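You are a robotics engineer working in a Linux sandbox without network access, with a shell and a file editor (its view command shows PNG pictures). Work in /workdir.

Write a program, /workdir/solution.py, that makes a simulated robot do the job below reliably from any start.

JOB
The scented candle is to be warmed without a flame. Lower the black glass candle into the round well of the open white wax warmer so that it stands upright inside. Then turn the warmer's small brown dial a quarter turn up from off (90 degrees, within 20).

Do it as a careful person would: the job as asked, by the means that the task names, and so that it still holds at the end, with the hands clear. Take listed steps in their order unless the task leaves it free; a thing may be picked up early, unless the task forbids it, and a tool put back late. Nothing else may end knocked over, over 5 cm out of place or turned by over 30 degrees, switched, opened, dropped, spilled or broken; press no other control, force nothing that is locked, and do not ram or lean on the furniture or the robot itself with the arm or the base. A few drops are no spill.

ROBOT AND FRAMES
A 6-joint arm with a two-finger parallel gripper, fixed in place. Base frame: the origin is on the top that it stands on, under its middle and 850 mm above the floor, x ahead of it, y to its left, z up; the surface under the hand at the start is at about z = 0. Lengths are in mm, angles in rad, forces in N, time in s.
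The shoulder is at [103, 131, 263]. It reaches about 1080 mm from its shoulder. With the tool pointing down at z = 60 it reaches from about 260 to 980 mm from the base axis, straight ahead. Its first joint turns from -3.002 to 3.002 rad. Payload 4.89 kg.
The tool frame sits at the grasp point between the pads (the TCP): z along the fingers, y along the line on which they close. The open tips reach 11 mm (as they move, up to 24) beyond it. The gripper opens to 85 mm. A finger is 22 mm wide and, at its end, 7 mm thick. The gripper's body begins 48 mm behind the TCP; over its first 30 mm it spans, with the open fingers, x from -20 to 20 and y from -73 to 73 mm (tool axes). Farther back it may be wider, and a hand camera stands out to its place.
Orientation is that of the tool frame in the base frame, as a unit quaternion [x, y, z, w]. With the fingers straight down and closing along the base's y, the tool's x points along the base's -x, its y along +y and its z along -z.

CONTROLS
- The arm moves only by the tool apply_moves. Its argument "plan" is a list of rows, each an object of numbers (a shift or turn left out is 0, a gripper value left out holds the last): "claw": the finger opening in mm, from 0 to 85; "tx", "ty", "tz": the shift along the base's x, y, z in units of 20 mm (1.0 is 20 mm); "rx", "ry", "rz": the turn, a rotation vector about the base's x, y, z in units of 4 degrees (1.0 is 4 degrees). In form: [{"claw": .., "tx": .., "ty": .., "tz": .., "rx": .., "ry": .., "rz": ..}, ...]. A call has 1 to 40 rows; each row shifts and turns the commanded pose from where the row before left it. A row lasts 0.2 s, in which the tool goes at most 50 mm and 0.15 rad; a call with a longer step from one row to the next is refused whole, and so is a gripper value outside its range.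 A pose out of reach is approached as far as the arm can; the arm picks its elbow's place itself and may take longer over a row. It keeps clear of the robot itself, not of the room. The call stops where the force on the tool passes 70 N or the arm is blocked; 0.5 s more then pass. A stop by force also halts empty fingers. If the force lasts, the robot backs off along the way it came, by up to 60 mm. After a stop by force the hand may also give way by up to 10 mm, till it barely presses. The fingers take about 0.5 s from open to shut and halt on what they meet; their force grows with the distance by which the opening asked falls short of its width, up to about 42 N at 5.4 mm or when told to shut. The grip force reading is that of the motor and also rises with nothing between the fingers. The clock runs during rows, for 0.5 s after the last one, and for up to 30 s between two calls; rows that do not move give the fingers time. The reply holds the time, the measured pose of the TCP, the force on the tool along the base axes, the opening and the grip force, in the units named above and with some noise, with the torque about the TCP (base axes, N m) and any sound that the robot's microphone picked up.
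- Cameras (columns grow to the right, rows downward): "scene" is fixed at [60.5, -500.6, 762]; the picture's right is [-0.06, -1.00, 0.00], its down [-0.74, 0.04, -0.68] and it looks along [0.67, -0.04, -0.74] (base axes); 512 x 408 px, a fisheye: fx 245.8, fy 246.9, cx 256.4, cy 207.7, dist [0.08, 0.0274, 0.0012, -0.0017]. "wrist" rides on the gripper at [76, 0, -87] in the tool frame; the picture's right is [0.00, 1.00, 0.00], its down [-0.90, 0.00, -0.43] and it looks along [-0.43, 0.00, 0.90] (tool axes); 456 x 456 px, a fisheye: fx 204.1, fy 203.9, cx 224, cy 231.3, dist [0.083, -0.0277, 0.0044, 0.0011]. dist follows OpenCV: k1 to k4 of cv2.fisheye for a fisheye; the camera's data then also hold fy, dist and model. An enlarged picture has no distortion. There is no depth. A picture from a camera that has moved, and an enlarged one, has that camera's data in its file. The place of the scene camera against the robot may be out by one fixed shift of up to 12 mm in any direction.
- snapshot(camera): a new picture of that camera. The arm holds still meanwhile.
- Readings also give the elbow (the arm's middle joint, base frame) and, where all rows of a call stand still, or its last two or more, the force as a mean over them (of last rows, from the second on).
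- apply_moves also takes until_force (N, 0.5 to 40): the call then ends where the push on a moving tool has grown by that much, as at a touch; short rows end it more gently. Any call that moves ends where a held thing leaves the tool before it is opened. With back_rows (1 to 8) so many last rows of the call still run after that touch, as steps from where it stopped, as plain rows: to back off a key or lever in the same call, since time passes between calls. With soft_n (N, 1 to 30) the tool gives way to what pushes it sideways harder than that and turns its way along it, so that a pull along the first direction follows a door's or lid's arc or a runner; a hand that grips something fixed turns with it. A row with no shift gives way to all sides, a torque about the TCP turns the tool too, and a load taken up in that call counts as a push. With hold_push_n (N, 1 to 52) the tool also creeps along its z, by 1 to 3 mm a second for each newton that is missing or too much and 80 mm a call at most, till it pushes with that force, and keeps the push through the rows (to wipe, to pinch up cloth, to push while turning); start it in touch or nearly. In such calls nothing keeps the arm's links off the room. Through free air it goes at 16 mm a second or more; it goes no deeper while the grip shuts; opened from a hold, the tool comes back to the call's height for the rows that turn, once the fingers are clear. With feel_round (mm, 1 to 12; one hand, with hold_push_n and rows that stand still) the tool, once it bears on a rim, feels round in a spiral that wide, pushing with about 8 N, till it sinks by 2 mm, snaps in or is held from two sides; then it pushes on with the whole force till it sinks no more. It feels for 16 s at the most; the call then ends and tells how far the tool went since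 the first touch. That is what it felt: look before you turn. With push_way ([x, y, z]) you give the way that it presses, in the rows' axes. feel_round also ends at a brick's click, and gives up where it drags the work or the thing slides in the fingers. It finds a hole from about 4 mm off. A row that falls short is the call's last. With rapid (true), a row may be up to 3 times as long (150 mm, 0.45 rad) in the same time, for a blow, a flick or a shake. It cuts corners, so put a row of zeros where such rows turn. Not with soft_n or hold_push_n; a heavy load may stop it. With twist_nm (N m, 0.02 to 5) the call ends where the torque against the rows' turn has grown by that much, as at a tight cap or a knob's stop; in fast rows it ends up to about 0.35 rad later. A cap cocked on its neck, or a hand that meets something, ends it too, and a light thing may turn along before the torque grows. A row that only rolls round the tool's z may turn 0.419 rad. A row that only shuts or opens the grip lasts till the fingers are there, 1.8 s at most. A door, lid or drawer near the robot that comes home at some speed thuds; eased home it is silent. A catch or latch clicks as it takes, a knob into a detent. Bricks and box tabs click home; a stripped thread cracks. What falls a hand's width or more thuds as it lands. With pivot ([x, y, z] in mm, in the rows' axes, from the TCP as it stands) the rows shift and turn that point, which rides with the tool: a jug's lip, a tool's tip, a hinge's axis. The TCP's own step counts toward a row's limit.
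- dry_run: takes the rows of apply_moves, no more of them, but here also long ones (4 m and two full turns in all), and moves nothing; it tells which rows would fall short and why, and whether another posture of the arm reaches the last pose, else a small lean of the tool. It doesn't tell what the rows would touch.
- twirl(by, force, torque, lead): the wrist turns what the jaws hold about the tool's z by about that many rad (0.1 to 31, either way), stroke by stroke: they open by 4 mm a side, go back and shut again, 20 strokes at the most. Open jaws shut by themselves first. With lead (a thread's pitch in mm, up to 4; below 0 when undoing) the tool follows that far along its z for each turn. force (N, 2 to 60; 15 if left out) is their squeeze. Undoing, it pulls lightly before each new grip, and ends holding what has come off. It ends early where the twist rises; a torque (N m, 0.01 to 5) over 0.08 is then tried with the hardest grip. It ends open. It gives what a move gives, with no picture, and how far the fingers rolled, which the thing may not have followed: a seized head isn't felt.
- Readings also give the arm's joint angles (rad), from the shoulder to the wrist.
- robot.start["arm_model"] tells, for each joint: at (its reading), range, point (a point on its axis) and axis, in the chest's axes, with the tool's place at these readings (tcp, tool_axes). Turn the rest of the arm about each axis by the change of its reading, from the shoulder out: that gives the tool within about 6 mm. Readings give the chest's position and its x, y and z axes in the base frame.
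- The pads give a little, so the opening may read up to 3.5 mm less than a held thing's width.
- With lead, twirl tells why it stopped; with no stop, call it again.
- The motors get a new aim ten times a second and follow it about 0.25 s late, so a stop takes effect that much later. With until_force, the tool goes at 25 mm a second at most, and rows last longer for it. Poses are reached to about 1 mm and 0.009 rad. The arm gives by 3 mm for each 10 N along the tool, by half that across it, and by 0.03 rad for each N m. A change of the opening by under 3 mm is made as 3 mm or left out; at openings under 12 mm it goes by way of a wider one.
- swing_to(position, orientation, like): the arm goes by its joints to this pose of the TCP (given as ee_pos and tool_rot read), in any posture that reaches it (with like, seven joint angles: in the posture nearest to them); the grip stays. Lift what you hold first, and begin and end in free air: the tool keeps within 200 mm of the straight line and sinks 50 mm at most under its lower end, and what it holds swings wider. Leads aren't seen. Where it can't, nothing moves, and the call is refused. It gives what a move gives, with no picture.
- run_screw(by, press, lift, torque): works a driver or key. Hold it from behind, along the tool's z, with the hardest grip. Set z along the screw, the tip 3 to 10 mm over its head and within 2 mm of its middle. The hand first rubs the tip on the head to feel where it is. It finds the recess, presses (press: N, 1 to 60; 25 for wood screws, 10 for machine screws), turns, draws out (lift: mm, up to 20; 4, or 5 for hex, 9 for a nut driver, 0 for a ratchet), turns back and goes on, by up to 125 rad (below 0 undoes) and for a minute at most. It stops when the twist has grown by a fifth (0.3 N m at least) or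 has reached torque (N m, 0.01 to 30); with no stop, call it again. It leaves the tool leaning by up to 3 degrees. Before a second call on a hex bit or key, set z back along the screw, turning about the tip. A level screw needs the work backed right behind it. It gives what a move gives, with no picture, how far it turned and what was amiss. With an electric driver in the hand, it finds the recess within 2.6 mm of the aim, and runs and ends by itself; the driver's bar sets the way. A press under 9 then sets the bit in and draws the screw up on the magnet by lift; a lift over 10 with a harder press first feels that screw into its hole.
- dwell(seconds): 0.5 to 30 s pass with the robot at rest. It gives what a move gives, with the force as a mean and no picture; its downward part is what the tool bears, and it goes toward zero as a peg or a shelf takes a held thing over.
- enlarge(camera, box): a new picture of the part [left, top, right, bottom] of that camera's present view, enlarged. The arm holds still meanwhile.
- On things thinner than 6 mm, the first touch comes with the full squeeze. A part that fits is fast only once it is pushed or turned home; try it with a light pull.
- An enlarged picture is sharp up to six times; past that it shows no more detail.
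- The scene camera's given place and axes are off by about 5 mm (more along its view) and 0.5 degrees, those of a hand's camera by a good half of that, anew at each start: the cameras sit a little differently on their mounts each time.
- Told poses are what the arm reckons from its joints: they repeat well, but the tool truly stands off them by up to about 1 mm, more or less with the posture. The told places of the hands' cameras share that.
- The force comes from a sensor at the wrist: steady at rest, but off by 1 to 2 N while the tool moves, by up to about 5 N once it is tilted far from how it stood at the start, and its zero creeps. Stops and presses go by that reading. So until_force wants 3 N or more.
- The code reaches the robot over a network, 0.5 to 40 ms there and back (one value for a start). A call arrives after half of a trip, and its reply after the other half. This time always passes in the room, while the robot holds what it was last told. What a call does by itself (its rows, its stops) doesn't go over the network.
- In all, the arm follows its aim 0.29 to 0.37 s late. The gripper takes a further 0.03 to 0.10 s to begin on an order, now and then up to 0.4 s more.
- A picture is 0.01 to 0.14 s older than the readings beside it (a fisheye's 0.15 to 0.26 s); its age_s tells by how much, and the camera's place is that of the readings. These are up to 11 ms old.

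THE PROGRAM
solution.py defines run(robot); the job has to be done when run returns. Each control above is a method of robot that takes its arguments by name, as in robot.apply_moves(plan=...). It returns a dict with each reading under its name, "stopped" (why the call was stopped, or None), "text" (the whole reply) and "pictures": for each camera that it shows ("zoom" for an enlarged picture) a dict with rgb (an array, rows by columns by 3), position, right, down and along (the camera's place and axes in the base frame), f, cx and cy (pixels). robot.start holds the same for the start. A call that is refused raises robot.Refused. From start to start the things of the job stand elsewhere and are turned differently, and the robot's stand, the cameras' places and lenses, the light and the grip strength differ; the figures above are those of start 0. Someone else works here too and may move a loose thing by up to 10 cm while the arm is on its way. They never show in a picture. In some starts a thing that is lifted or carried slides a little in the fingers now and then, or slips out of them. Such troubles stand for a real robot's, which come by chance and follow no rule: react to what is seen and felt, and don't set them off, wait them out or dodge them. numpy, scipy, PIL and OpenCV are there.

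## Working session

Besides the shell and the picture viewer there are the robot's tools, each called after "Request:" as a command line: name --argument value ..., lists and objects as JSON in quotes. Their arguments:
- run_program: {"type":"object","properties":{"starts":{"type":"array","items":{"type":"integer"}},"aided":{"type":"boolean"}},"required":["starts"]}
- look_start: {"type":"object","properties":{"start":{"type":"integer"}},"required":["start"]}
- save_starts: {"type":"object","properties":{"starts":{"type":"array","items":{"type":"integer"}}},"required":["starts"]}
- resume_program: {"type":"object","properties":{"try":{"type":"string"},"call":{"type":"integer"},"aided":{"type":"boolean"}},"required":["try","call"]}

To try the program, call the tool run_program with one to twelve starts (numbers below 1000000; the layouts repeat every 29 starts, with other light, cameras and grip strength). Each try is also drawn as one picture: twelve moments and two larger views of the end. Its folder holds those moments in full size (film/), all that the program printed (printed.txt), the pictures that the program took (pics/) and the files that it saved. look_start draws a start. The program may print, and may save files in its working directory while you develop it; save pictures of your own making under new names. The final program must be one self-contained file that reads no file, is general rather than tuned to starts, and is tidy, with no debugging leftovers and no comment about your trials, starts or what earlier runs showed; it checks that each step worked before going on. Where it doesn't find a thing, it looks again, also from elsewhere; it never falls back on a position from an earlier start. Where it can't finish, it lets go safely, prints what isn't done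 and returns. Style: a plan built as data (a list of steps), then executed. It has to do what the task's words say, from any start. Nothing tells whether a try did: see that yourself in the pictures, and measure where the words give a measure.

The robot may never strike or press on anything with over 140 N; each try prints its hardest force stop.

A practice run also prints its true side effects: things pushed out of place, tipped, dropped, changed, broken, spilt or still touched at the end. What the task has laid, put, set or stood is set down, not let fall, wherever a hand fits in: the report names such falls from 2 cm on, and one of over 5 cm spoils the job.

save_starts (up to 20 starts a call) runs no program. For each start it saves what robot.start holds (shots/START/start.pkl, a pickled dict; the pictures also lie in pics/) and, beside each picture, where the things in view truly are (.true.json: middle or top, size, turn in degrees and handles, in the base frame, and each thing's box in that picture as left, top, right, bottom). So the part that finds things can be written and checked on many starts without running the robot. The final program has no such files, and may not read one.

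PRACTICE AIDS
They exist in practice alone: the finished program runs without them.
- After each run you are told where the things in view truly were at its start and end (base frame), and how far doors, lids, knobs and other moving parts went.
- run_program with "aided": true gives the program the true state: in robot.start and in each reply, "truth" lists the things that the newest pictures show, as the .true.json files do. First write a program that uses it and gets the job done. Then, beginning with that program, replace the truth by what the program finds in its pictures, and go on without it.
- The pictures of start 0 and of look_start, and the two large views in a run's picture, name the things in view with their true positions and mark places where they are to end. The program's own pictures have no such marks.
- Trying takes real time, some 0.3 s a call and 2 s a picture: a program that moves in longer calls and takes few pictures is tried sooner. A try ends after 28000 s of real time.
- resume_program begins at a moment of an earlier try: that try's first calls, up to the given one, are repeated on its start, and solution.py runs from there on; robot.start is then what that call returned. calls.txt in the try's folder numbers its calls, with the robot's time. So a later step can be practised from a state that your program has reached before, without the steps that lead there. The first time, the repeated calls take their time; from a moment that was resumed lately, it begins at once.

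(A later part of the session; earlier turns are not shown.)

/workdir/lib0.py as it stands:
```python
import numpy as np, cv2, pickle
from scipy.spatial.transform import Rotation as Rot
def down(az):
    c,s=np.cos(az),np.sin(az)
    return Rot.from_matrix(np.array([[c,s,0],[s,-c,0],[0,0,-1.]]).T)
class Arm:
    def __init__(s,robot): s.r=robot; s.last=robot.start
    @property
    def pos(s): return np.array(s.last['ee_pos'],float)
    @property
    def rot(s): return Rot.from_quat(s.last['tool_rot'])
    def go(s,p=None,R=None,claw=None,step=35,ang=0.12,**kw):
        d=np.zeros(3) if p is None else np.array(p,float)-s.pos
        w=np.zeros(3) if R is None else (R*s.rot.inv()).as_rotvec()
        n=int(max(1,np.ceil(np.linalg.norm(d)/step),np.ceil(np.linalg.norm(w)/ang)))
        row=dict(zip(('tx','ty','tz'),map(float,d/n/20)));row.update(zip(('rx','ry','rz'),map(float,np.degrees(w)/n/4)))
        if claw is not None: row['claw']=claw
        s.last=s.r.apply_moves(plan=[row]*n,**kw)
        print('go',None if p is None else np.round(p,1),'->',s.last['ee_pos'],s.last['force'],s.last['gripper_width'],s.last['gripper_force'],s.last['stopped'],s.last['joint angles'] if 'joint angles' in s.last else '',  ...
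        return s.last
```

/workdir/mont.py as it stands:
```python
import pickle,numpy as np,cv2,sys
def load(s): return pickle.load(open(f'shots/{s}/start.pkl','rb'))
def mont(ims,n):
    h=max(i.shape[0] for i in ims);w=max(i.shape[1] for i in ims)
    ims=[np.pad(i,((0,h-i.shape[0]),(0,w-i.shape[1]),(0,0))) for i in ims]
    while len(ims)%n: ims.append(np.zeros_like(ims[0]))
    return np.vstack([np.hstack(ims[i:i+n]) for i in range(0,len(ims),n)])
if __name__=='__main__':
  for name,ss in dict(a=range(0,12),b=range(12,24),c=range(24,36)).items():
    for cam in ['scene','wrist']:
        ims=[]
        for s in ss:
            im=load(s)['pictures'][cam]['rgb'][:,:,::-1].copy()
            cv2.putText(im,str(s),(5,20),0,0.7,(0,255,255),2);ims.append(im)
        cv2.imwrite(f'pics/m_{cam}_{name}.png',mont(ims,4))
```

Request:
run_program --starts '[0]' --aided true

```text
start 0: the program ran to its end; ended at 35 s after 39 calls; force stops 0; side effects: candle was dropped, not set down; scented candle was let fall 5 cm into its place; picture: runs/003_start0/film.png
truly, at the start (base frame, mm): scented candle middle [191.0, -281.0, 39.0], turned 94.0 degrees; wax pot top [771.0, -134.0, 60.0], turned -45.0 degrees; wax warmer dial middle [718.0, -227.0, 61.0], turned to 0.0 degrees (shut 0.0, open 180.0); nail lamp sixty second button middle [583.0, -29.0, 98.0], slid to -0.0 (shut 0.0, open 4.0); nail lamp thirty second button middle [544.0, 11.0, 98.0], slid to -0.0 (shut 0.0, open 4.0); day cream jar middle [651.0, 61.0, 624.0], turned -45.0 degrees; nail lamp middle [583.0, 11.0, 48.0], turned -45.0 degrees; clay mask tube middle [591.0, 101.0, 660.0], turned 141.0 degrees; nail lamp plug middle [776.0, 98.0, 150.0], turned -45.0 degrees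; night cream jar middle [699.0, 110.0, 624.0], turned -47.0 degrees; wax warmer lid middle [823.0, -83.0, 172.0], turned to 88.0 degrees (shut 0.0, open 88.0); toothpaste tube middle [690.0, 5.0, 675.0], turned -50.0 degrees; serum bottle middle [722.0, 38.0, 655.0], turned -41.0 degrees; cotton buds box middle [536.0, 171.0, 643.0], turned -47.0 degrees; uv steriliser plug middle [607.0, 267.0, 150.0], turned -45.0 degrees; night cream jar middle [799.0, 19.0, 624.0], turned 132.0 degrees
truly, at the end (base frame, mm): scented candle middle [210.0, -301.0, 39.0], turned 90.0 degrees; wax pot top [771.0, -134.0, 60.0], turned -45.0 degrees; wax warmer dial middle [718.0, -227.0, 61.0], turned to 0.0 degrees (shut 0.0, open 180.0); brush soap bottle pump middle [670.0, -383.0, 171.0], slid to -0.0 (shut 0.0, open 13.0); wax warmer lid middle [823.0, -83.0, 172.0], turned to 88.0 degrees (shut 0.0, open 88.0); wax warmer middle [750.0, -155.0, 49.0], turned -45.0 degrees; make-up brush middle [755.0, -405.0, 82.0], turned -45.0 degrees; make-up brush middle [795.0, -393.0, 82.0], turned -45.0 degrees; brush soap bottle middle [675.0, -378.0, 73.0], turned -45.0 degrees; soaking cup middle [622.0, -339.0, 35.0], turned -45.0 degrees; make-up brush middle [784.0, -433.0, 82.0], turned -45.0 degrees; mouth guard middle [559.0, -240.0, 10.0], turned -45.0 degrees; brush pot middle [778.0, -410.0, 43.0], turned -45.0 degrees; brush washer middle [897.0, -291.0, 63.0], turned -45.0 degrees; brush washer start button middle [880.0, -339.0, 37.0], slid to -0.0 (shut 0.0, open 4.0); nail lamp sixty second button middle [583.0, -29.0, 98.0], slid to -0.0 (shut 0.0, open 4.0)
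truly, parts that move: wax warmer dial turns from 0 (shut) to 180 (open) degrees: 0 at the start, 0 to 0 on the way, 0 at the end; nail lamp sixty second button slides from 0 (shut) to 4 (open) mm: -0 at the start, -0 to -0 on the way, -0 at the end; nail lamp thirty second button slides from 0 (shut) to 4 (open) mm: -0 at the start, -0 to -0 on the way, -0 at the end; wax warmer lid turns from 0 (shut) to 88 (open) degrees: 88 at the start, 88 to 88 on the way, 88 at the end; brush soap bottle pump slides from 0 (shut) to 13 (open) mm: -0 at the start, -0 to -0 on the way, -0 at the end; brush washer start button slides from 0 (shut) to 4 (open) mm: -0 at the start, -0 to -0 on the way, -0 at the end
.1, -0.3, 0.2] 85.1 0.1 None [-0.414, 0.576, 0.0, 1.379, 1.951, 1.569, -1.196] []
taken
go [ 710.9 -234.1  160. ] -> [710.6, -234.6, 159.0] [0.5, -0.2, 0.7] 85.1 0.2 None [-0.543, 0.62, 0.0, 1.511, 2.128, 1.566, -1.326] []
taken
go [ 693.2 -211.8  240. ] -> [693.0, -212.0, 240.4] [0.2, 0.4, -0.1] 85.1 0.1 None [-0.527, 0.478, 0.0, 1.508, 1.984, 1.567, -1.309] []
go [ 191. -281.  250.] -> [190.5, -280.6, 249.4] [0.1, 0.5, 0.0] 85.1 0.1 None [-1.588, -0.443, 0.0, 2.423, 1.984, 1.566, -2.379] []
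taken
go [ 191. -281.  140.] -> [191.2, -281.5, 139.7] [-0.4, -0.5, 0.5] 85.1 0.1 None [-1.581, -0.173, 0.0, 2.615, 2.447, 1.571, -2.374] []
taken
go [ 191. -281.   62.] -> [196.1, -286.5, 82.1] [15.1, 1.2, 59.7] 86.0 0.7 None [-1.616, 0.084, 0.0, 2.723, 2.871, 1.51, -2.416] []
taken
go None -> [192.8, -285.2, 74.8] [5.1, -2.8, 40.0] 61.6 20.9 None [-1.602, 0.117, 0.0, 2.71, 2.869, 1.539, -2.396] []
taken
go [ 191. -281.  200.] -> [188.9, -276.5, 187.4] [-0.5, -0.3, 0.0] 25.2 30.0 stopped in row 4: the held thing left the tool; the commanded pose is now the measured one [-1.59, -0.339, 0.0, 2.552, 2.218, 1.569, -2.382] []
taken
time: 23.5
ee_pos: [189.0, -276.4, 187.5]
tool_rot: [-0.386, 0.923, -0.002, 0.0]
force: [-0.8, -0.3, 0.0]
mean force: [-0.6, -0.18, -0.04]
moment: [0.04, -0.1, -0.02]
gripper_width: 25.2
gripper_force: 30.2
joint angles: [-1.59, -0.339, 0.0, 2.552, 2.217, 1.569, -2.382]
elbow: [69.9, 141.0, 664.1]
chest position: [0.0, 0.1, 263.1]
chest axes: [[1.0, 0.0, 0.0], [0.0, 1.0, 0.0], [0.0, 0.0, 1.0]]
go [ 693.2 -211.8  220. ] -> [693.0, -211.5, 220.5] [-0.8, -0.2, -0.2] 25.2 29.4 None [-0.524, 0.497, 0.0, 1.534, 2.033, 1.576, -1.307] []
taken
go [ 771. -134.  200.] -> [771.3, -134.3, 200.4] [-0.7, -0.2, 0.1] 25.2 30.0 None [-0.374, 0.641, 0.0, 1.353, 1.993, 1.569, -1.157] []
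taken
go [ 771. -134.  135.] -> [770.7, -134.3, 134.1] [-0.5, 0.6, 0.5] 25.2 30.1 None [-0.374, 0.716, 0.0, 1.414, 2.128, 1.569, -1.157] []
taken
go [ 771. -134.  110.] -> [771.0, -133.3, 110.5] [0.5, -0.1, 0.9] 25.2 29.7 None [-0.372, 0.745, 0.0, 1.428, 2.173, 1.569, -1.155] []
taken
go None -> [771.0, -133.3, 110.6] [0.5, 0.0, 0.9] 85.1 0.1 None [-0.372, 0.745, 0.0, 1.428, 2.173, 1.569, -1.155] []
taken
go [ 771. -134.  200.] -> [771.2, -134.2, 200.6] [-0.5, -0.4, -1.0] 85.1 0.1 None [-0.374, 0.641, 0.0, 1.354, 1.993, 1.569, -1.157] []
taken
go [ 718. -227.  200.] -> [717.6, -227.1, 199.6] [0.4, 0.3, -0.4] 85.1 0.1 None [-0.527, 0.579, 0.0, 1.459, 2.037, 1.567, -1.311] []
taken
```

View /workdir/runs/003_start0/film.png

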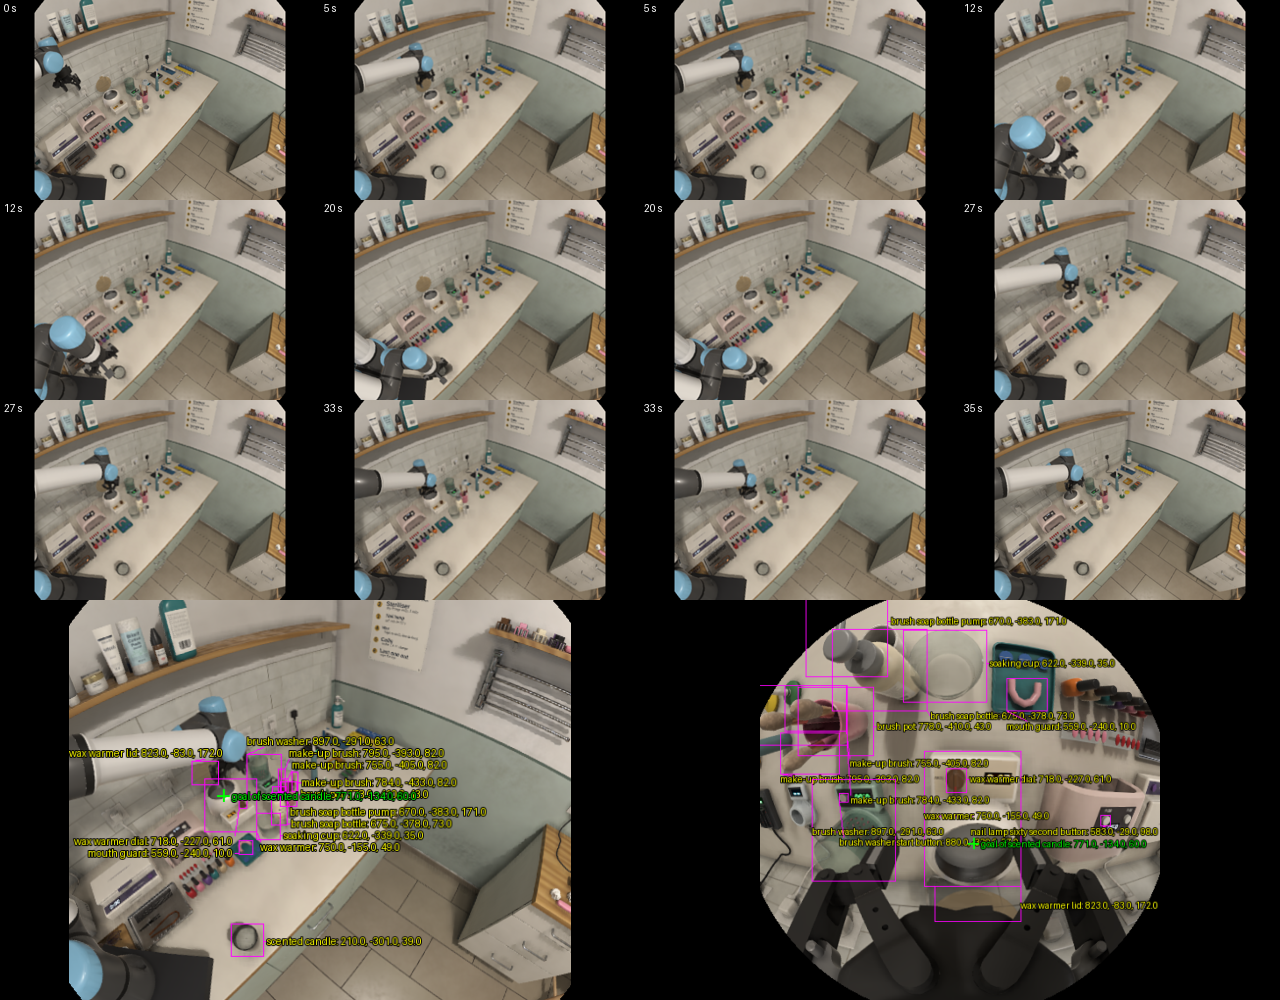

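```bash
cd /workdir; ls -R runs/003_start0; head -20 runs/003_start0/printed.txt; cat runs/003_start0/calls.txt | cut -c1-200; cat > mdir.py <<'E'
import sys,glob,cv2,os
from mont import mont
fs=[]
for a in sys.argv[3:]: fs+=sorted(glob.glob(a))
ims=[]
for f in fs:
    im=cv2.imread(f); cv2.putText(im,f.split('/')[1][:14]+' '+os.path.basename(f)[:-4],(5,15),0,0.5,(0,255,255),1); ims.append(im)
cv2.imwrite(sys.argv[1],mont(ims,int(sys.argv[2])))
E
python mdir.py pics/m.png 5 'runs/003_start0/pics/*wrist.png'; python mdir.py pics/z.png 3 'runs/003_start0/pics/*zoom.png'
```

```text
runs/003_start0:
calls.txt
film
film.png
log.pkl
pics
printed.txt
solution.py

runs/003_start0/film:
00_0s.png
01_5s.png
02_5s.png
03_12s.png
04_12s.png
05_20s.png
06_20s.png
07_27s.png
08_27s.png
09_33s.png
10_33s.png
11_35s.png

runs/003_start0/pics:
000_scene.json
000_scene.png
000_wrist.json
000_wrist.png
002_wrist.json
002_wrist.png
004_wrist.json
004_wrist.png
005_zoom.json
005_zoom.png
008_wrist.json
008_wrist.png
009_zoom.json
009_zoom.png
011_wrist.json
011_wrist.png
012_zoom.json
012_zoom.png
016_wrist.json
016_wrist.png
017_zoom.json
017_zoom.png
019_wrist.json
019_wrist.png
020_zoom.json
020_zoom.png
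022_wrist.json
022_wrist.png
025_wrist.json
025_wrist.png
027_wrist.json
027_wrist.png
031_wrist.json
031_wrist.png
033_wrist.json
033_wrist.png
035_wrist.json
035_wrist.png
037_wrist.json
037_wrist.png
040_wrist.json
040_wrist.png
042_wrist.json
042_wrist.png
044_wrist.json
044_wrist.png
dict_keys(['stopped', 'text', 'time', 'ee_pos', 'tool_rot', 'force', 'moment', 'gripper_width', 'gripper_force', 'joint angles', 'elbow', 'chest position', 'chest axes', 'truth', 'pictures', 'arm_model'])
go [ 560 -280  300] -> [560.1, -279.7, 300.0] [-0.4, 0.4, 0.1] 85.1 0.0 None [-0.747, 0.213, 0.0, 1.712, 1.922, 1.569, -1.531] []
taken
go [ 693.2 -211.8  240. ] -> [693.6, -211.1, 239.4] [-0.8, 0.1, 0.3] 85.1 0.1 None [-0.524, 0.48, 0.0, 1.504, 1.981, 1.569, -1.307] []
taken
go [ 749.8 -155.2  230. ] -> [749.9, -155.4, 231.1] [0.1, -0.3, 0.2] 85.1 0.1 None [-0.414, 0.576, 0.0, 1.379, 1.951, 1.569, -1.196] []
taken
go [ 710.9 -234.1  160. ] -> [710.6, -234.6, 159.0] [0.5, -0.2, 0.7] 85.1 0.2 None [-0.543, 0.62, 0.0, 1.511, 2.128, 1.566, -1.326] []
taken
go [ 693.2 -211.8  240. ] -> [693.0, -212.0, 240.4] [0.2, 0.4, -0.1] 85.1 0.1 None [-0.527, 0.478, 0.0, 1.508, 1.984, 1.567, -1.309] []
go [ 191. -281.  250.] -> [190.5, -280.6, 249.4] [0.1, 0.5, 0.0] 85.1 0.1 None [-1.588, -0.443, 0.0, 2.423, 1.984, 1.566, -2.379] []
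taken
go [ 191. -281.  140.] -> [191.2, -281.5, 139.7] [-0.4, -0.5, 0.5] 85.1 0.1 None [-1.581, -0.173, 0.0, 2.615, 2.447, 1.571, -2.374] []
taken
go [ 191. -281.   62.] -> [196.1, -286.5, 82.1] [15.1, 1.2, 59.7] 86.0 0.7 None [-1.616, 0.084, 0.0, 2.723, 2.871, 1.51, -2.416] []
taken
go None -> [192.8, -285.2, 74.8] [5.1, -2.8, 40.0] 61.6 20.9 None [-1.602, 0.117, 0.0, 2.71, 2.869, 1.539, -2.396] []
taken
go [ 191. -281.  200.] -> [188.9, -276.5, 187.4] [-0.5, -0.3, 0.0] 25.2 30.0 stopped in row 4: the held thing left the tool; the commanded pose is now the measured one [-1.59, -0.339, 0.0, 2.552, 2.218, 1.569, -2.382] []
taken
1 2.3 s apply_moves
2 2.3 s snapshot
3 3.9 s apply_moves
4 4.0 s snapshot
5 4.0 s enlarge
6 5.3 s apply_moves
7 5.3 s snapshot
8 5.3 s enlarge
9 6.8 s apply_moves
10 6.8 s snapshot
11 6.8 s enlarge
12 8.1 s apply_moves
13 11.7 s apply_moves
14 11.8 s snapshot
15 11.8 s enlarge
16 13.2 s apply_moves
17 13.3 s snapshot
18 13.3 s enlarge
19 14.6 s apply_moves
20 14.6 s snapshot
21 20.2 s apply_moves
22 20.3 s snapshot
23 21.9 s apply_moves
24 22.0 s snapshot
25 23.5 s dwell
26 27.1 s apply_moves
27 27.2 s snapshot
28 28.6 s apply_moves
29 28.6 s snapshot
30 29.7 s apply_moves
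31 29.7 s snapshot
32 31.4 s apply_moves
33 31.4 s snapshot
34 32.7 s apply_moves
35 32.7 s snapshot
36 33.9 s apply_moves
37 34.0 s snapshot
38 35.4 s apply_moves
39 35.5 s snapshot
```

View /workdir/pics/m.png

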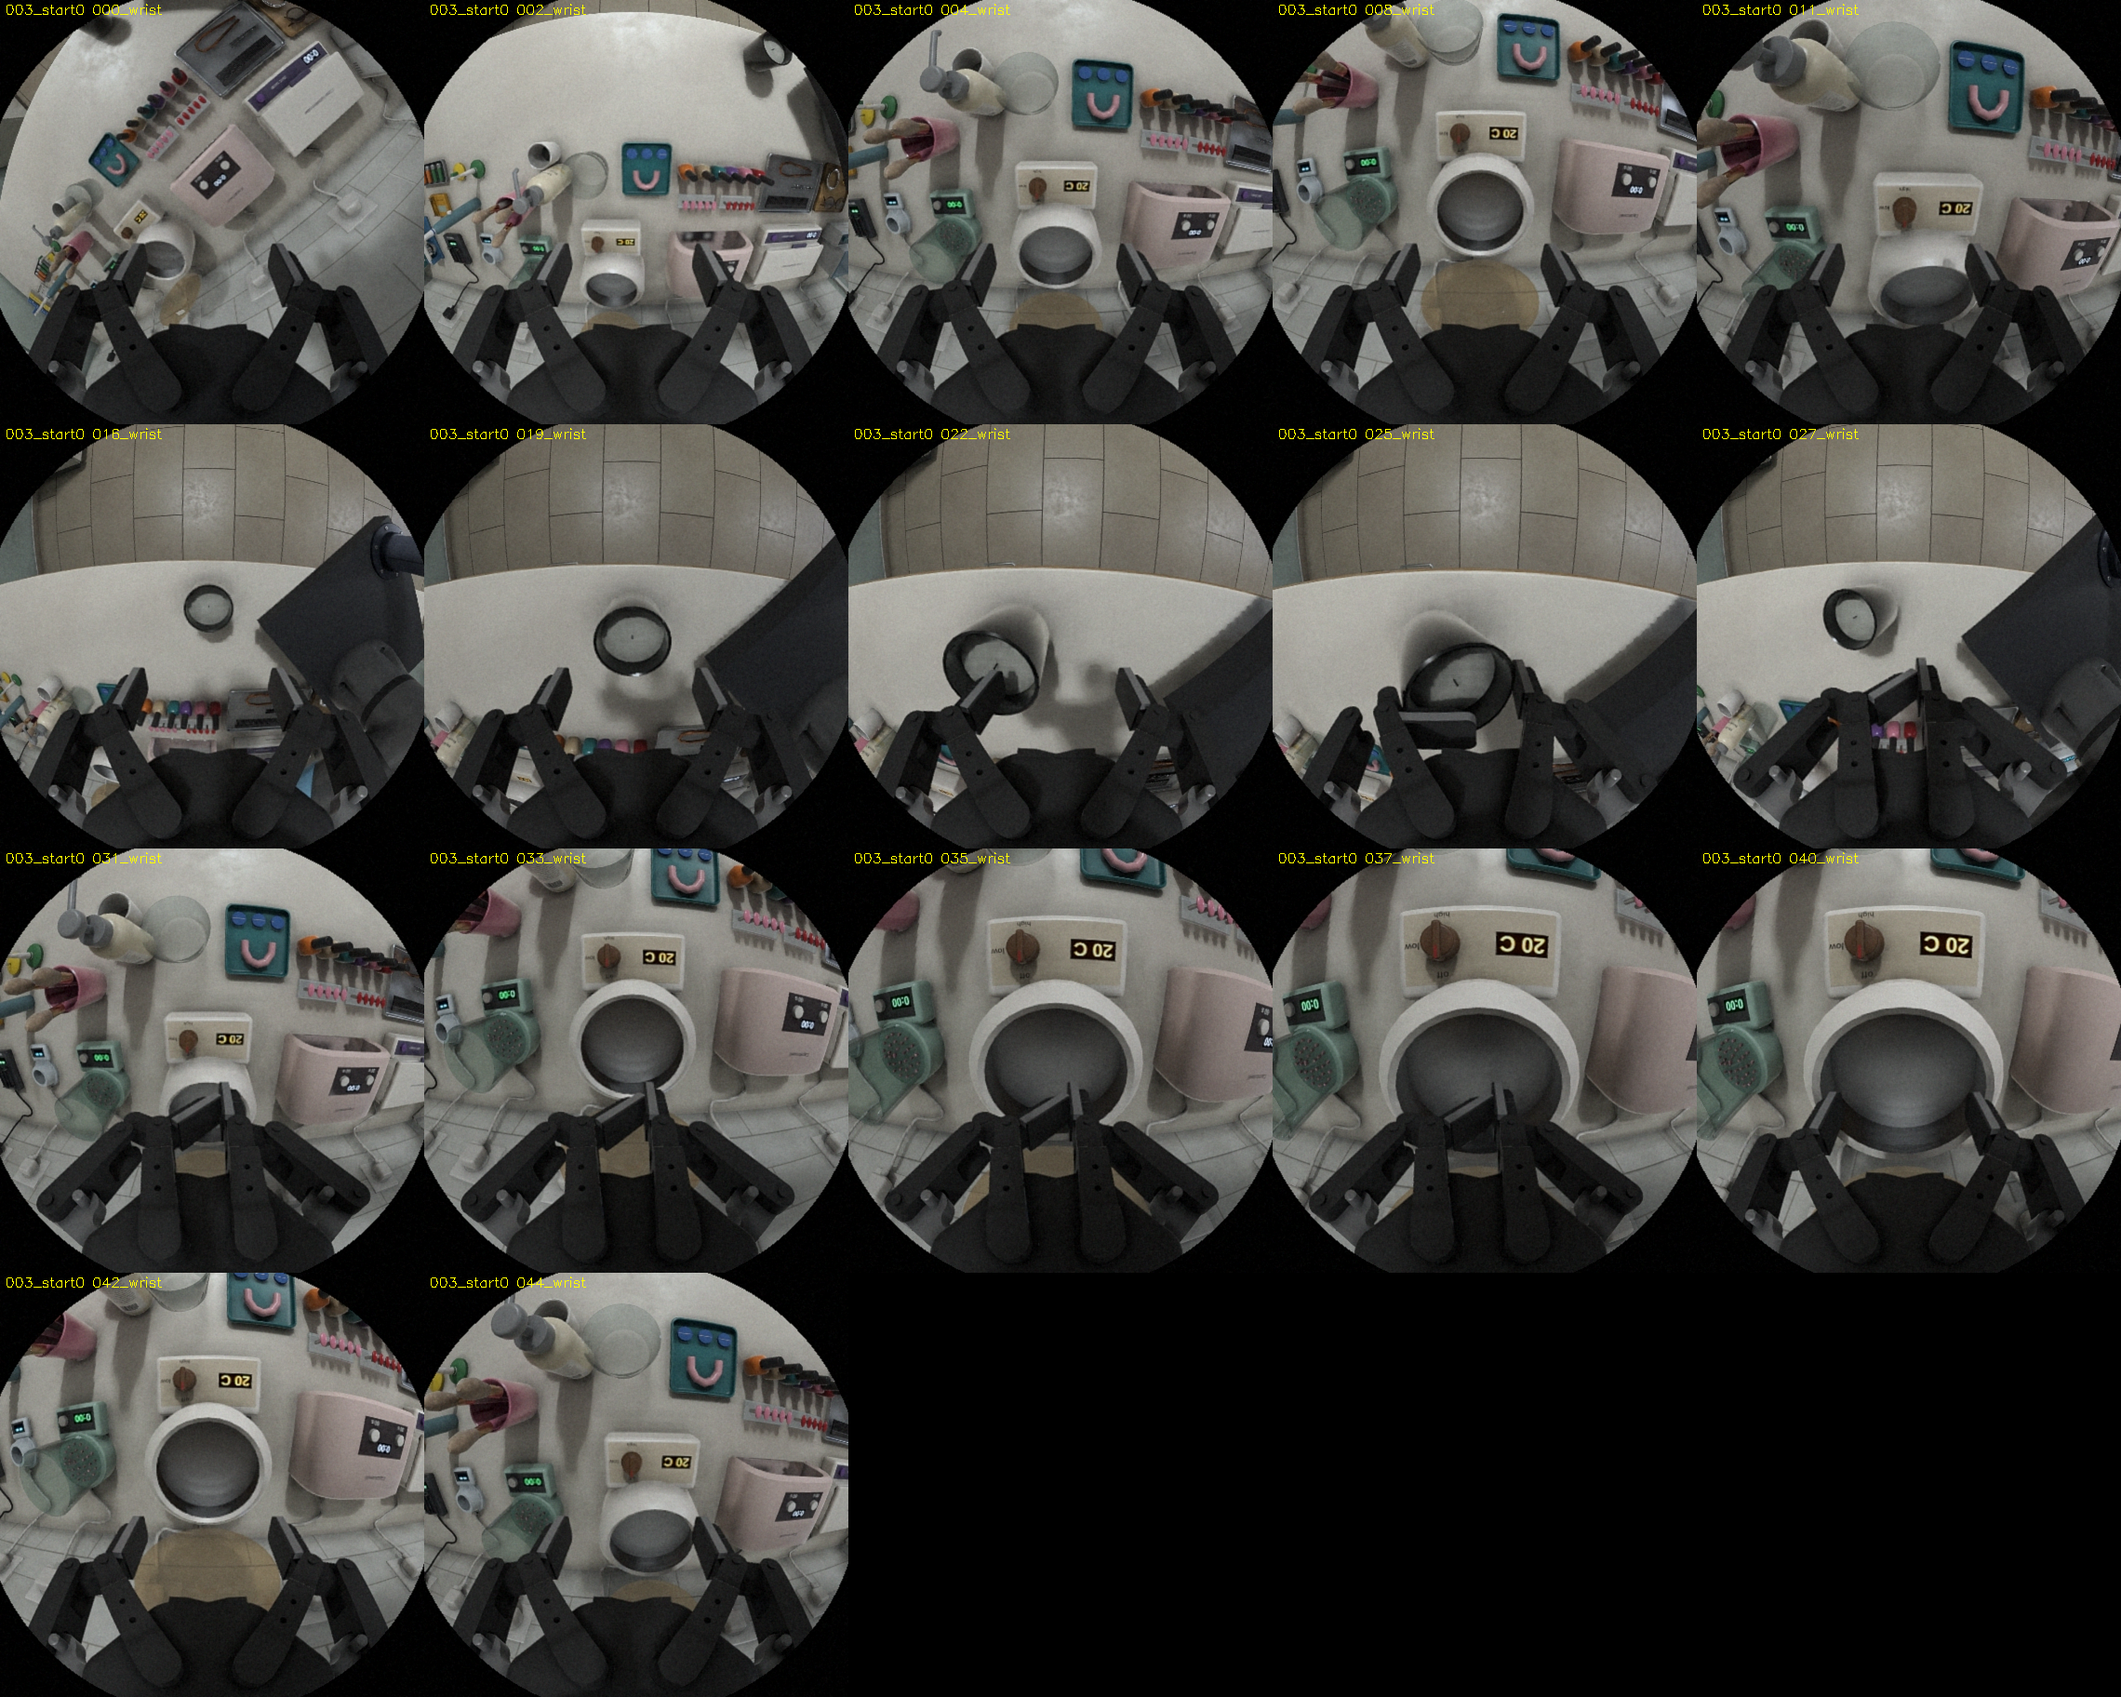

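View /workdir/pics/z.png

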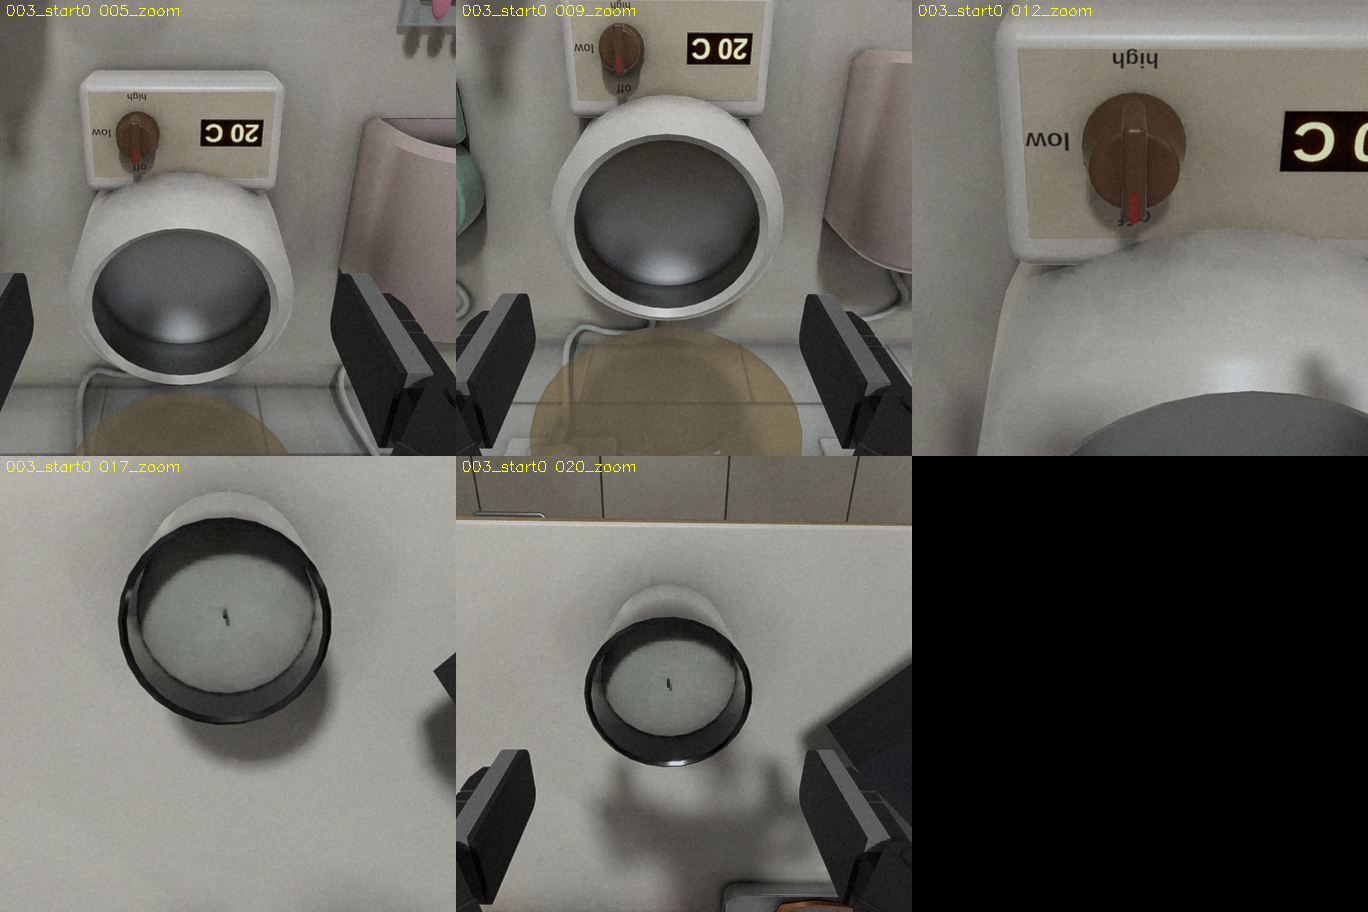

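```bash
cd /workdir; cat > geo.py <<'E'
import numpy as np,cv2,json,pickle
def project(c,P):
    d=np.asarray(P,float)-c['position']
    x,y,z=d@c['right'],d@c['down'],d@c['along']
    if c.get('model')=='fisheye':
        r=np.hypot(x,y)+1e-9; t=np.arctan2(r,z); k=c['dist']
        s=t*(1+k[0]*t**2+k[1]*t**4+k[2]*t**6+k[3]*t**8)/r
    else: s=1/z
    return np.stack([c['cx']+c['f']*x*s,c['cy']+c.get('fy',c['f'])*y*s],-1)
def ray(c,u,v):
    x=(u-c['cx'])/c['f'];y=(v-c['cy'])/c.get('fy',c['f'])
    if c.get('model')=='fisheye':
        x,y=cv2.fisheye.undistortPoints(np.array([[[x,y]]]),np.eye(3),np.array(c['dist']))[0,0]
    d=x*np.array(c['right'])+y*np.array(c['down'])+c['along']; return d/np.linalg.norm(d)
def tri(obs):
    A=np.zeros((3,3));b=np.zeros(3)
    for c,u,v in obs:
        d=ray(c,u,v);M=np.eye(3)-np.outer(d,d);A+=M;b+=M@c['position']
    return np.linalg.solve(A,b)
def loadpic(p):
    c=json.load(open(p+'.json'))
    for k in('position','right','down','along'): c[k]=np.array(c[k])
    c['rgb']=cv2.imread(p+'.png')[:,:,::-1].copy(); return c
def ortho(c,ctr,z,half,res,yaw=0):
    g=np.arange(-half,half+1e-6,res); X,Y=np.meshgrid(g,-g)
    cs,sn=np.cos(yaw),np.sin(yaw)
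    P=np.stack([ctr[0]+cs*X-sn*Y,ctr[1]+sn*X+cs*Y,np.full_like(X,z)],-1)
    uv=project(c,P).astype(np.float32)
    return cv2.remap(c['rgb'],uv[...,0],uv[...,1],cv2.INTER_CUBIC)
E
python - <<'E'
from geo import *
d='runs/003_start0/pics/'
a,b,c=[loadpic(d+n) for n in('005_zoom','009_zoom','012_zoom')]
print({k:v for k,v in a.items() if k!='rgb'})
def w(P): 
    q=P-np.array([771,-134,0]); s=np.sqrt(.5); return np.round([s*(q[0]-q[1]),s*(q[0]+q[1]),q[2]],1)
print('rim near',w(tri([(a,181,228),(b,667-456,134)])))
print('rim far',w(tri([(a,181,375),(b,667-456,308)])))
print('red tip',w(tri([(a,135,164),(b,620-456,72),(c,1133-912,224)])))
print('disp corner',w(tri([(a,201,120),(b,688-456,33),(c,1285-912,112)])))
print('disp corner',w(tri([(a,200,146),(b,687-456,65),(c,1280-912,171)])))
a,b=[loadpic(d+n) for n in('017_zoom','020_zoom')]
print('cand near',tri([(a,225,517),(b,668-456,617)]),)
print('cand near',tri([(a,225,517-456),(b,668-456,617-456)]),tri([(a,225,724-456),(b,668-456,767-456)]), 'wick',tri([(a,226,618-456),(b,669-456,685-456)]))
E
```

```text
{'position': array([ 639.3, -265.5,  326.5]), 'right': array([-0.7046,  0.7096,  0.0034]), 'down': array([0.6412, 0.6347, 0.4315]), 'along': array([ 0.304 ,  0.3061, -0.9021]), 'f': 451.9, 'cx': 182.8, 'cy': 203.1, 'age_s': 0.182}
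rim near [  0.6 -61.1  98.2]
rim far [ 1.1 56.2 95.6]
red tip [ 28.5 -90.   68. ]
disp corner [ -12.2 -110.5   43.7]
disp corner [-12.1 -92.5  42.7]
cand near [ 235.16520359 -236.50851838  174.25197845]
cand near [ 166.25156641 -306.68557904   78.33872607] [ 216.45027079 -255.9223178    75.7077635 ] wick [ 192.9509086  -279.19738269   57.19593113]
```

```bash
cd /workdir; cat lib0.py > solution.py; cat >> solution.py <<'E'
def run(robot):
    a=Arm(robot)
    T={}
    log=[]
    def upd(r):
        for t in r.get('truth',[]): T[t['name']]=t
    upd(robot.start)
    def snap(zoom=None):
        r=robot.snapshot(camera='wrist'); log.append(r); upd(r)
        print('   C',T['scented candle']['centre'],T['scented candle']['tilt'],'P',T['wax pot']['top'],'dial',T['wax warmer dial']['now'])
        if zoom: log.append(robot.enlarge(camera='wrist',box=zoom))
    a.go([*a.pos[:2],260])
    a.go([650,-255,260],down(np.radians(225))); snap()
    P=np.array(T['wax pot']['top']); yaw=np.radians(T['wax pot']['yaw']); D=np.array(T['wax warmer dial']['centre'])
    C=lambda:np.array(T['scented candle']['centre'])
    az=yaw-np.pi/2; f=np.array([np.cos(az),np.sin(az),0])
    a.go([*C()[:2],250],down(np.radians(-135))); snap()
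    for z in (180,140,120,100):
        a.go([*C()[:2],z]); snap()
    a.go([*C()[:2],100]); snap()
    a.go([*C()[:2],66],until_force=5); snap()
    a.go(claw=0); snap([130,160,330,360])
    a.go([*C()[:2],200]); snap(); print(robot.dwell(seconds=1)['text'])
    a.go([*(P+f*110)[:2],220],down(az)); snap()
    a.go([*(P)[:2],200],down(az)); snap()
    a.go([*(P)[:2],140]); snap()
    a.go([*(P)[:2],115],until_force=4,step=5); snap()
    a.go(claw=85); snap()
    a.go([*(P)[:2],200]); snap()
    a.go([*(D)[:2],200]); snap()
    a.go([*(D)[:2],115],claw=22); snap([170,170,280,280])
    a.go([*(D)[:2],115],down(az-np.pi/2)); snap([170,170,280,280])
    a.go([*(D)[:2],115],down(az),claw=0)
    a.go([*(D)[:2],85],until_force=4,step=3); snap([170,190,280,300])
    z=a.pos[2]
    a.go([*(D)[:2],110],claw=22)
    a.go([*(D)[:2],z-15],until_force=4,step=3); snap([170,190,280,300])
    a.go([*(D)[:2],a.pos[2]+2])
    a.go(claw=0); snap([170,190,280,300]); print(a.last['text'])
    for k in range(1,7):
        a.go(None,down(az-np.radians(15*k))); print(a.last['moment'],a.last['text'].split('\n')[0]); snap()
    a.go(claw=16); snap()
    a.go([*(D)[:2],200]); snap()
    pickle.dump(log,open('log.pkl','wb'))
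E
```

```text
(no output)
```

Request:
run_program --starts '[0]' --aided true

```text
start 0: the program ran to its end; ended at 57 s after 71 calls; force stops 0; side effects: none; picture: runs/004_start0/film.png
truly, at the start (base frame, mm): scented candle middle [191.0, -281.0, 39.0], turned 94.0 degrees; wax pot top [771.0, -134.0, 60.0], turned -45.0 degrees; wax warmer dial middle [718.0, -227.0, 61.0], turned to 0.0 degrees (shut 0.0, open 180.0); nail lamp sixty second button middle [583.0, -29.0, 98.0], slid to -0.0 (shut 0.0, open 4.0); nail lamp thirty second button middle [544.0, 11.0, 98.0], slid to -0.0 (shut 0.0, open 4.0); day cream jar middle [651.0, 61.0, 624.0], turned -45.0 degrees; nail lamp middle [583.0, 11.0, 48.0], turned -45.0 degrees; clay mask tube middle [591.0, 101.0, 660.0], turned 141.0 degrees; nail lamp plug middle [776.0, 98.0, 150.0], turned -45.0 degrees; night cream jar middle [699.0, 110.0, 624.0], turned -47.0 degrees; wax warmer lid middle [823.0, -83.0, 172.0], turned to 88.0 degrees (shut 0.0, open 88.0); toothpaste tube middle [690.0, 5.0, 675.0], turned -50.0 degrees; serum bottle middle [722.0, 38.0, 655.0], turned -41.0 degrees; cotton buds box middle [536.0, 171.0, 643.0], turned -47.0 degrees; uv steriliser plug middle [607.0, 267.0, 150.0], turned -45.0 degrees; night cream jar middle [799.0, 19.0, 624.0], turned 132.0 degrees
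truly, at the end (base frame, mm): scented candle middle [771.0, -131.0, 99.0], turned 100.0 degrees; wax pot top [771.0, -134.0, 60.0], turned -46.0 degrees; wax warmer dial middle [717.0, -226.0, 61.0], turned to 89.7 degrees (shut 0.0, open 180.0); brush soap bottle pump middle [670.0, -383.0, 171.0], slid to -0.0 (shut 0.0, open 13.0); wax warmer lid middle [823.0, -82.0, 172.0], turned to 88.0 degrees (shut 0.0, open 88.0); wax warmer middle [749.0, -154.0, 49.0], turned -46.0 degrees; make-up brush middle [755.0, -405.0, 82.0], turned -45.0 degrees; make-up brush middle [795.0, -393.0, 82.0], turned -45.0 degrees; brush soap bottle middle [675.0, -378.0, 73.0], turned -45.0 degrees; soaking cup middle [622.0, -339.0, 35.0], turned -45.0 degrees; make-up brush middle [784.0, -433.0, 82.0], turned -45.0 degrees; mouth guard middle [559.0, -240.0, 10.0], turned -45.0 degrees; brush pot middle [778.0, -410.0, 43.0], turned -45.0 degrees; brush washer middle [897.0, -291.0, 63.0], turned -45.0 degrees; nail lamp sixty second button middle [583.0, -29.0, 98.0], slid to -0.0 (shut 0.0, open 4.0); mouth guard dish middle [541.0, -258.0, 6.0], turned -45.0 degrees
truly, parts that move: wax warmer dial turns from 0 (shut) to 180 (open) degrees: 0 at the start, 0 to 89.7 on the way, 89.7 at the end; nail lamp sixty second button slides from 0 (shut) to 4 (open) mm: -0 at the start, -0 to -0 on the way, -0 at the end; nail lamp thirty second button slides from 0 (shut) to 4 (open) mm: -0 at the start, -0 to -0 on the way, -0 at the end; wax warmer lid turns from 0 (shut) to 88 (open) degrees: 88 at the start, 88 to 88 on the way, 88 at the end; uv steriliser start button slides from 0 (shut) to 4 (open) mm: -0 at the start, -0 to -0 on the way, -0 at the end; brush soap bottle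 pump slides from 0 (shut) to 13 (open) mm: -0 at the start, -0 to -0 on the way, -0 at the end; top bench drawer slides from 0 (shut) to 400 (open) mm: 0 at the start, 0 to 0 on the way, 0 at the end; brush washer start button slides from 0 (shut) to 4 (open) mm: -0 at the start, -0 to -0 on the way, -0 at the end
4, 2.251, 1.569, -1.309] []
   C [772.0, -132.0, 99.0] 0 P [771.0, -134.0, 60.0] dial 0.7
go [ 718. -227.   93.] -> [718.4, -227.2, 94.4] [0.0, -0.2, -0.5] 22.0 0.1 None [-0.527, 0.717, 0.0, 1.534, 2.246, 1.569, -1.309] []
go None -> [718.4, -227.1, 95.8] [-1.1, 0.6, 2.9] 5.9 40.1 None [-0.527, 0.716, 0.0, 1.532, 2.244, 1.569, -1.309] []
   C [772.0, -132.0, 99.0] 0 P [771.0, -134.0, 60.0] dial 0.0
time: 46.4
ee_pos: [718.4, -227.1, 95.8]
tool_rot: [-0.381, 0.924, 0.002, 0.0]
force: [-1.1, 0.6, 2.9]
mean force: [-0.89, 0.66, 2.45]
moment: [0.02, -0.04, -0.01]
gripper_width: 5.9
gripper_force: 40.1
joint angles: [-0.527, 0.716, 0.0, 1.532, 2.244, 1.569, -1.309]
elbow: [304.9, -133.7, 584.0]
joints allow a turn about the tool's z of: [4.363, -1.745]
chest position: [0.0, 0.1, 263.1]
chest axes: [[1.0, 0.0, 0.0001], [0.0, 1.0, 0.0], [-0.0001, 0.0, 1.0]]
go None -> [718.6, -227.4, 95.8] [-0.3, -0.4, 3.1] 5.9 40.6 None [-0.525, 0.716, 0.0, 1.534, 2.25, 1.571, -1.051] []
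[0.04, -0.05, 0.0] time: 47.7
   C [772.0, -132.0, 99.0] 0 P [771.0, -134.0, 60.0] dial 14.8
go None -> [718.3, -227.5, 95.8] [-0.3, -2.2, 3.0] 5.9 40.0 None [-0.525, 0.714, 0.0, 1.538, 2.255, 1.574, -0.784] []
[-0.17, 0.32, 0.0] time: 49.0
   C [771.0, -132.0, 99.0] 0 P [771.0, -134.0, 60.0] dial 29.8
go None -> [718.3, -227.9, 95.7] [-0.9, -3.0, 2.8] 5.9 40.1 None [-0.527, 0.716, 0.0, 1.534, 2.248, 1.573, -0.532] []
[0.03, -0.03, 0.02] time: 50.2
   C [771.0, -132.0, 99.0] 0 P [771.0, -134.0, 60.0] dial 44.3
go None -> [718.2, -228.4, 95.7] [0.4, -3.2, 3.2] 5.9 40.9 None [-0.527, 0.716, 0.0, 1.536, 2.251, 1.573, -0.264] []
[0.02, 0.33, 0.02] time: 51.5
   C [771.0, -132.0, 99.0] 0 P [771.0, -134.0, 60.0] dial 59.6
go None -> [717.3, -228.3, 95.7] [-0.9, -3.7, 2.9] 5.9 41.0 None [-0.529, 0.714, 0.0, 1.539, 2.253, 1.569, -0.005] []
[0.05, 0.13, 0.03] time: 52.8
   C [771.0, -132.0, 99.0] 0 P [771.0, -134.0, 60.0] dial 74.2
go None -> [717.2, -228.3, 95.6] [-3.5, -4.3, 2.9] 5.9 40.2 None [-0.527, 0.714, 0.0, 1.536, 2.25, 1.574, 0.26] []
[-0.31, -0.03, -0.01] time: 54.1
   C [772.0, -131.0, 99.0] 0 P [771.0, -134.0, 60.0] dial 89.2
go None -> [717.1, -228.2, 95.6] [0.1, 0.8, 0.5] 16.0 0.1 None [-0.527, 0.714, 0.0, 1.536, 2.248, 1.574, 0.26] []
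   C [771.0, -131.0, 99.0] 0 P [771.0, -134.0, 60.0] dial 89.7
go [ 718. -227.  200.] -> [718.7, -225.1, 199.4] [0.1, -0.4, 0.1] 16.0 0.1 None [-0.524, 0.579, 0.0, 1.463, 2.047, 1.569, 0.265] []
   C [771.0, -131.0, 99.0] 0 P [771.0, -134.0, 60.0] dial 89.7
```

```bash
cd /workdir; head -62 runs/004_start0/printed.txt | cut -c1-100; python mdir.py pics/z.png 3 'runs/004_start0/pics/*zoom.png'; ls runs/004_start0/pics/*wrist.png | wc -l; python mdir.py pics/m.png 5 $(ls runs/004_start0/pics/*wrist.png | sed -n '2,4p;7p;9,15p;17p;22p;28,30p')
```

```text
go [556.2 -22.  260. ] -> [556.6, -22.0, 260.4] [-0.3, 0.0, -0.2] 85.1 0.1 None [-0.319, 0.079, 0.0,
go [ 650 -255  260] -> [649.7, -255.4, 259.8] [-0.2, 0.0, -0.1] 85.1 0.0 None [-0.618, 0.407, 0.0, 1
   C [191.0, -281.0, 39.0] 0 P [771.0, -134.0, 60.0] dial 0.0
go [ 191. -281.  250.] -> [190.6, -279.6, 249.9] [0.9, -0.4, 0.4] 85.1 0.0 None [-1.592, -0.447, 0.0
   C [191.0, -281.0, 39.0] 0 P [771.0, -134.0, 60.0] dial 0.0
go [ 191. -281.  180.] -> [190.8, -280.8, 180.6] [-0.1, 0.6, 0.8] 85.1 0.2 None [-1.588, -0.302, 0.0
   C [191.0, -281.0, 39.0] 0 P [771.0, -134.0, 60.0] dial 0.0
go [ 191. -281.  140.] -> [190.8, -281.7, 139.9] [-0.4, -0.2, 1.2] 85.1 0.1 None [-1.588, -0.175, 0.
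   C [191.0, -281.0, 39.0] 0 P [771.0, -134.0, 60.0] dial 0.0
go [ 191. -281.  120.] -> [191.9, -280.5, 119.7] [0.4, -0.4, 0.2] 85.1 0.2 None [-1.585, -0.099, 0.0
   C [241.0, -310.0, 39.0] 0 P [771.0, -134.0, 60.0] dial 0.0
go [ 241. -310.  100.] -> [241.0, -310.5, 99.2] [-0.4, -0.1, 0.5] 85.1 0.1 None [-1.429, 0.106, 0.0,
   C [254.0, -318.0, 39.0] 0 P [771.0, -134.0, 60.0] dial 0.0
go [ 254. -318.  100.] -> [253.4, -317.9, 100.8] [-0.7, 0.5, 0.6] 85.1 0.0 None [-1.398, 0.129, 0.0,
   C [254.0, -318.0, 39.0] 0 P [771.0, -134.0, 60.0] dial 0.0
go [ 254. -318.   66.] -> [253.6, -318.2, 66.1] [-0.3, 0.4, 0.7] 85.1 0.1 None [-1.398, 0.253, 0.0, 
   C [254.0, -318.0, 39.0] 0 P [771.0, -134.0, 60.0] dial 0.0
go None -> [254.0, -317.9, 66.5] [0.2, -0.3, 3.4] 71.3 41.5 None [-1.396, 0.253, 0.0, 2.525, 2.78, 1
   C [254.0, -317.0, 39.0] 0 P [771.0, -134.0, 60.0] dial 0.0
go [ 254. -317.  200.] -> [253.8, -317.0, 199.4] [0.0, -0.4, -3.0] 71.3 41.8 None [-1.396, -0.15, 0.
   C [254.0, -316.0, 172.0] 0 P [771.0, -134.0, 60.0] dial 0.0
time: 19.0
ee_pos: [253.8, -317.1, 199.5]
tool_rot: [-0.385, 0.923, -0.002, 0.004]
force: [-0.2, -0.4, -3.0]
mean force: [-0.11, -0.38, -3.02]
moment: [0.06, -0.02, -0.01]
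gripper_width: 71.3
gripper_force: 41.9
joint angles: [-1.396, -0.15, 0.0, 2.386, 2.239, 1.562, -2.187]
elbow: [56.0, 64.1, 683.0]
chest position: [0.0, 0.1, 263.1]
chest axes: [[1.0, 0.0, 0.0], [0.0, 1.0, 0.0], [0.0, 0.0, 1.0]]
go [ 693.2 -211.8  220. ] -> [693.5, -211.5, 220.3] [-0.5, -0.5, -2.5] 71.3 41.8 None [-0.524, 0.497
   C [694.0, -210.0, 192.0] 0 P [771.0, -134.0, 60.0] dial 0.0
go [ 771. -134.  200.] -> [771.3, -134.3, 200.1] [-0.4, -0.5, -1.9] 71.3 41.7 None [-0.374, 0.642, 0
   C [772.0, -132.0, 172.0] 1 P [771.0, -134.0, 60.0] dial 0.0
go [ 771. -134.  140.] -> [770.9, -133.9, 139.6] [0.0, -0.2, -1.8] 71.3 41.1 None [-0.374, 0.709, 0.
   C [771.0, -132.0, 111.0] 1 P [771.0, -134.0, 60.0] dial 0.0
go [ 771. -134.  115.] -> [771.1, -134.1, 127.3] [0.3, 0.0, -0.9] 71.3 41.8 stopped in row 5: the fo
   C [772.0, -132.0, 99.0] 1 P [771.0, -134.0, 60.0] dial 0.0
go None -> [771.1, -134.1, 127.3] [-0.1, -0.2, 0.9] 85.1 0.1 None [-0.374, 0.726, 0.0, 1.414, 2.136,
   C [772.0, -132.0, 99.0] 0 P [771.0, -134.0, 60.0] dial 0.0
go [ 771. -134.  200.] -> [770.5, -133.9, 199.9] [0.0, 0.0, -0.1] 85.1 0.1 None [-0.374, 0.641, 0.0,
   C [772.0, -132.0, 99.0] 0 P [771.0, -134.0, 60.0] dial 0.0
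go [ 718. -227.  200.] -> [718.5, -227.4, 200.4] [0.2, 0.4, 0.3] 85.1 0.0 None [-0.527, 0.583, 0.0, 
   C [772.0, -132.0, 99.0] 0 P [771.0, -134.0, 60.0] dial 0.0
go [ 718. -227.  115.] -> [717.6, -227.1, 114.0] [-0.4, -0.9, 0.9] 22.3 0.2 None [-0.527, 0.688, 0.0
   C [772.0, -132.0, 99.0] 0 P [771.0, -134.0, 60.0] dial 0.0
go [ 718. -227.  115.] -> [717.6, -227.0, 115.3] [-0.3, 0.3, 0.2] 22.3 0.0 None [-0.527, 0.686, 0.0,
   C [772.0, -132.0, 99.0] 0 P [771.0, -134.0, 60.0] dial 0.0
go [ 718. -227.  115.] -> [717.5, -226.9, 115.6] [0.0, 0.0, 0.2] 0.0 29.9 None [-0.527, 0.686, 0.0, 
go [ 718. -227.   85.] -> [718.0, -226.8, 97.3] [0.4, 0.2, 1.3] 0.0 29.9 stopped in row 9: the force
   C [772.0, -132.0, 99.0] 0 P [771.0, -134.0, 60.0] dial 0.0
go [ 718. -227.  110.] -> [717.3, -226.7, 109.9] [-0.3, -0.2, -0.7] 22.0 0.0 None [-0.527, 0.693, 0.
go [ 718.  -227.    82.3] -> [718.4, -227.2, 91.0] [0.5, -0.7, -1.9] 22.3 2.3 stopped in row 8: the 
   C [772.0, -132.0, 99.0] 0 P [771.0, -134.0, 60.0] dial 0.7
go [ 718. -227.   93.] -> [718.4, -227.2, 94.4] [0.0, -0.2, -0.5] 22.0 0.1 None [-0.527, 0.717, 0.0,
go None -> [718.4, -227.1, 95.8] [-1.1, 0.6, 2.9] 5.9 40.1 None [-0.527, 0.716, 0.0, 1.532, 2.244, 1
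   C [772.0, -132.0, 99.0] 0 P [771.0, -134.0, 60.0] dial 0.0
time: 46.4
ee_pos: [718.4, -227.1, 95.8]
31
```

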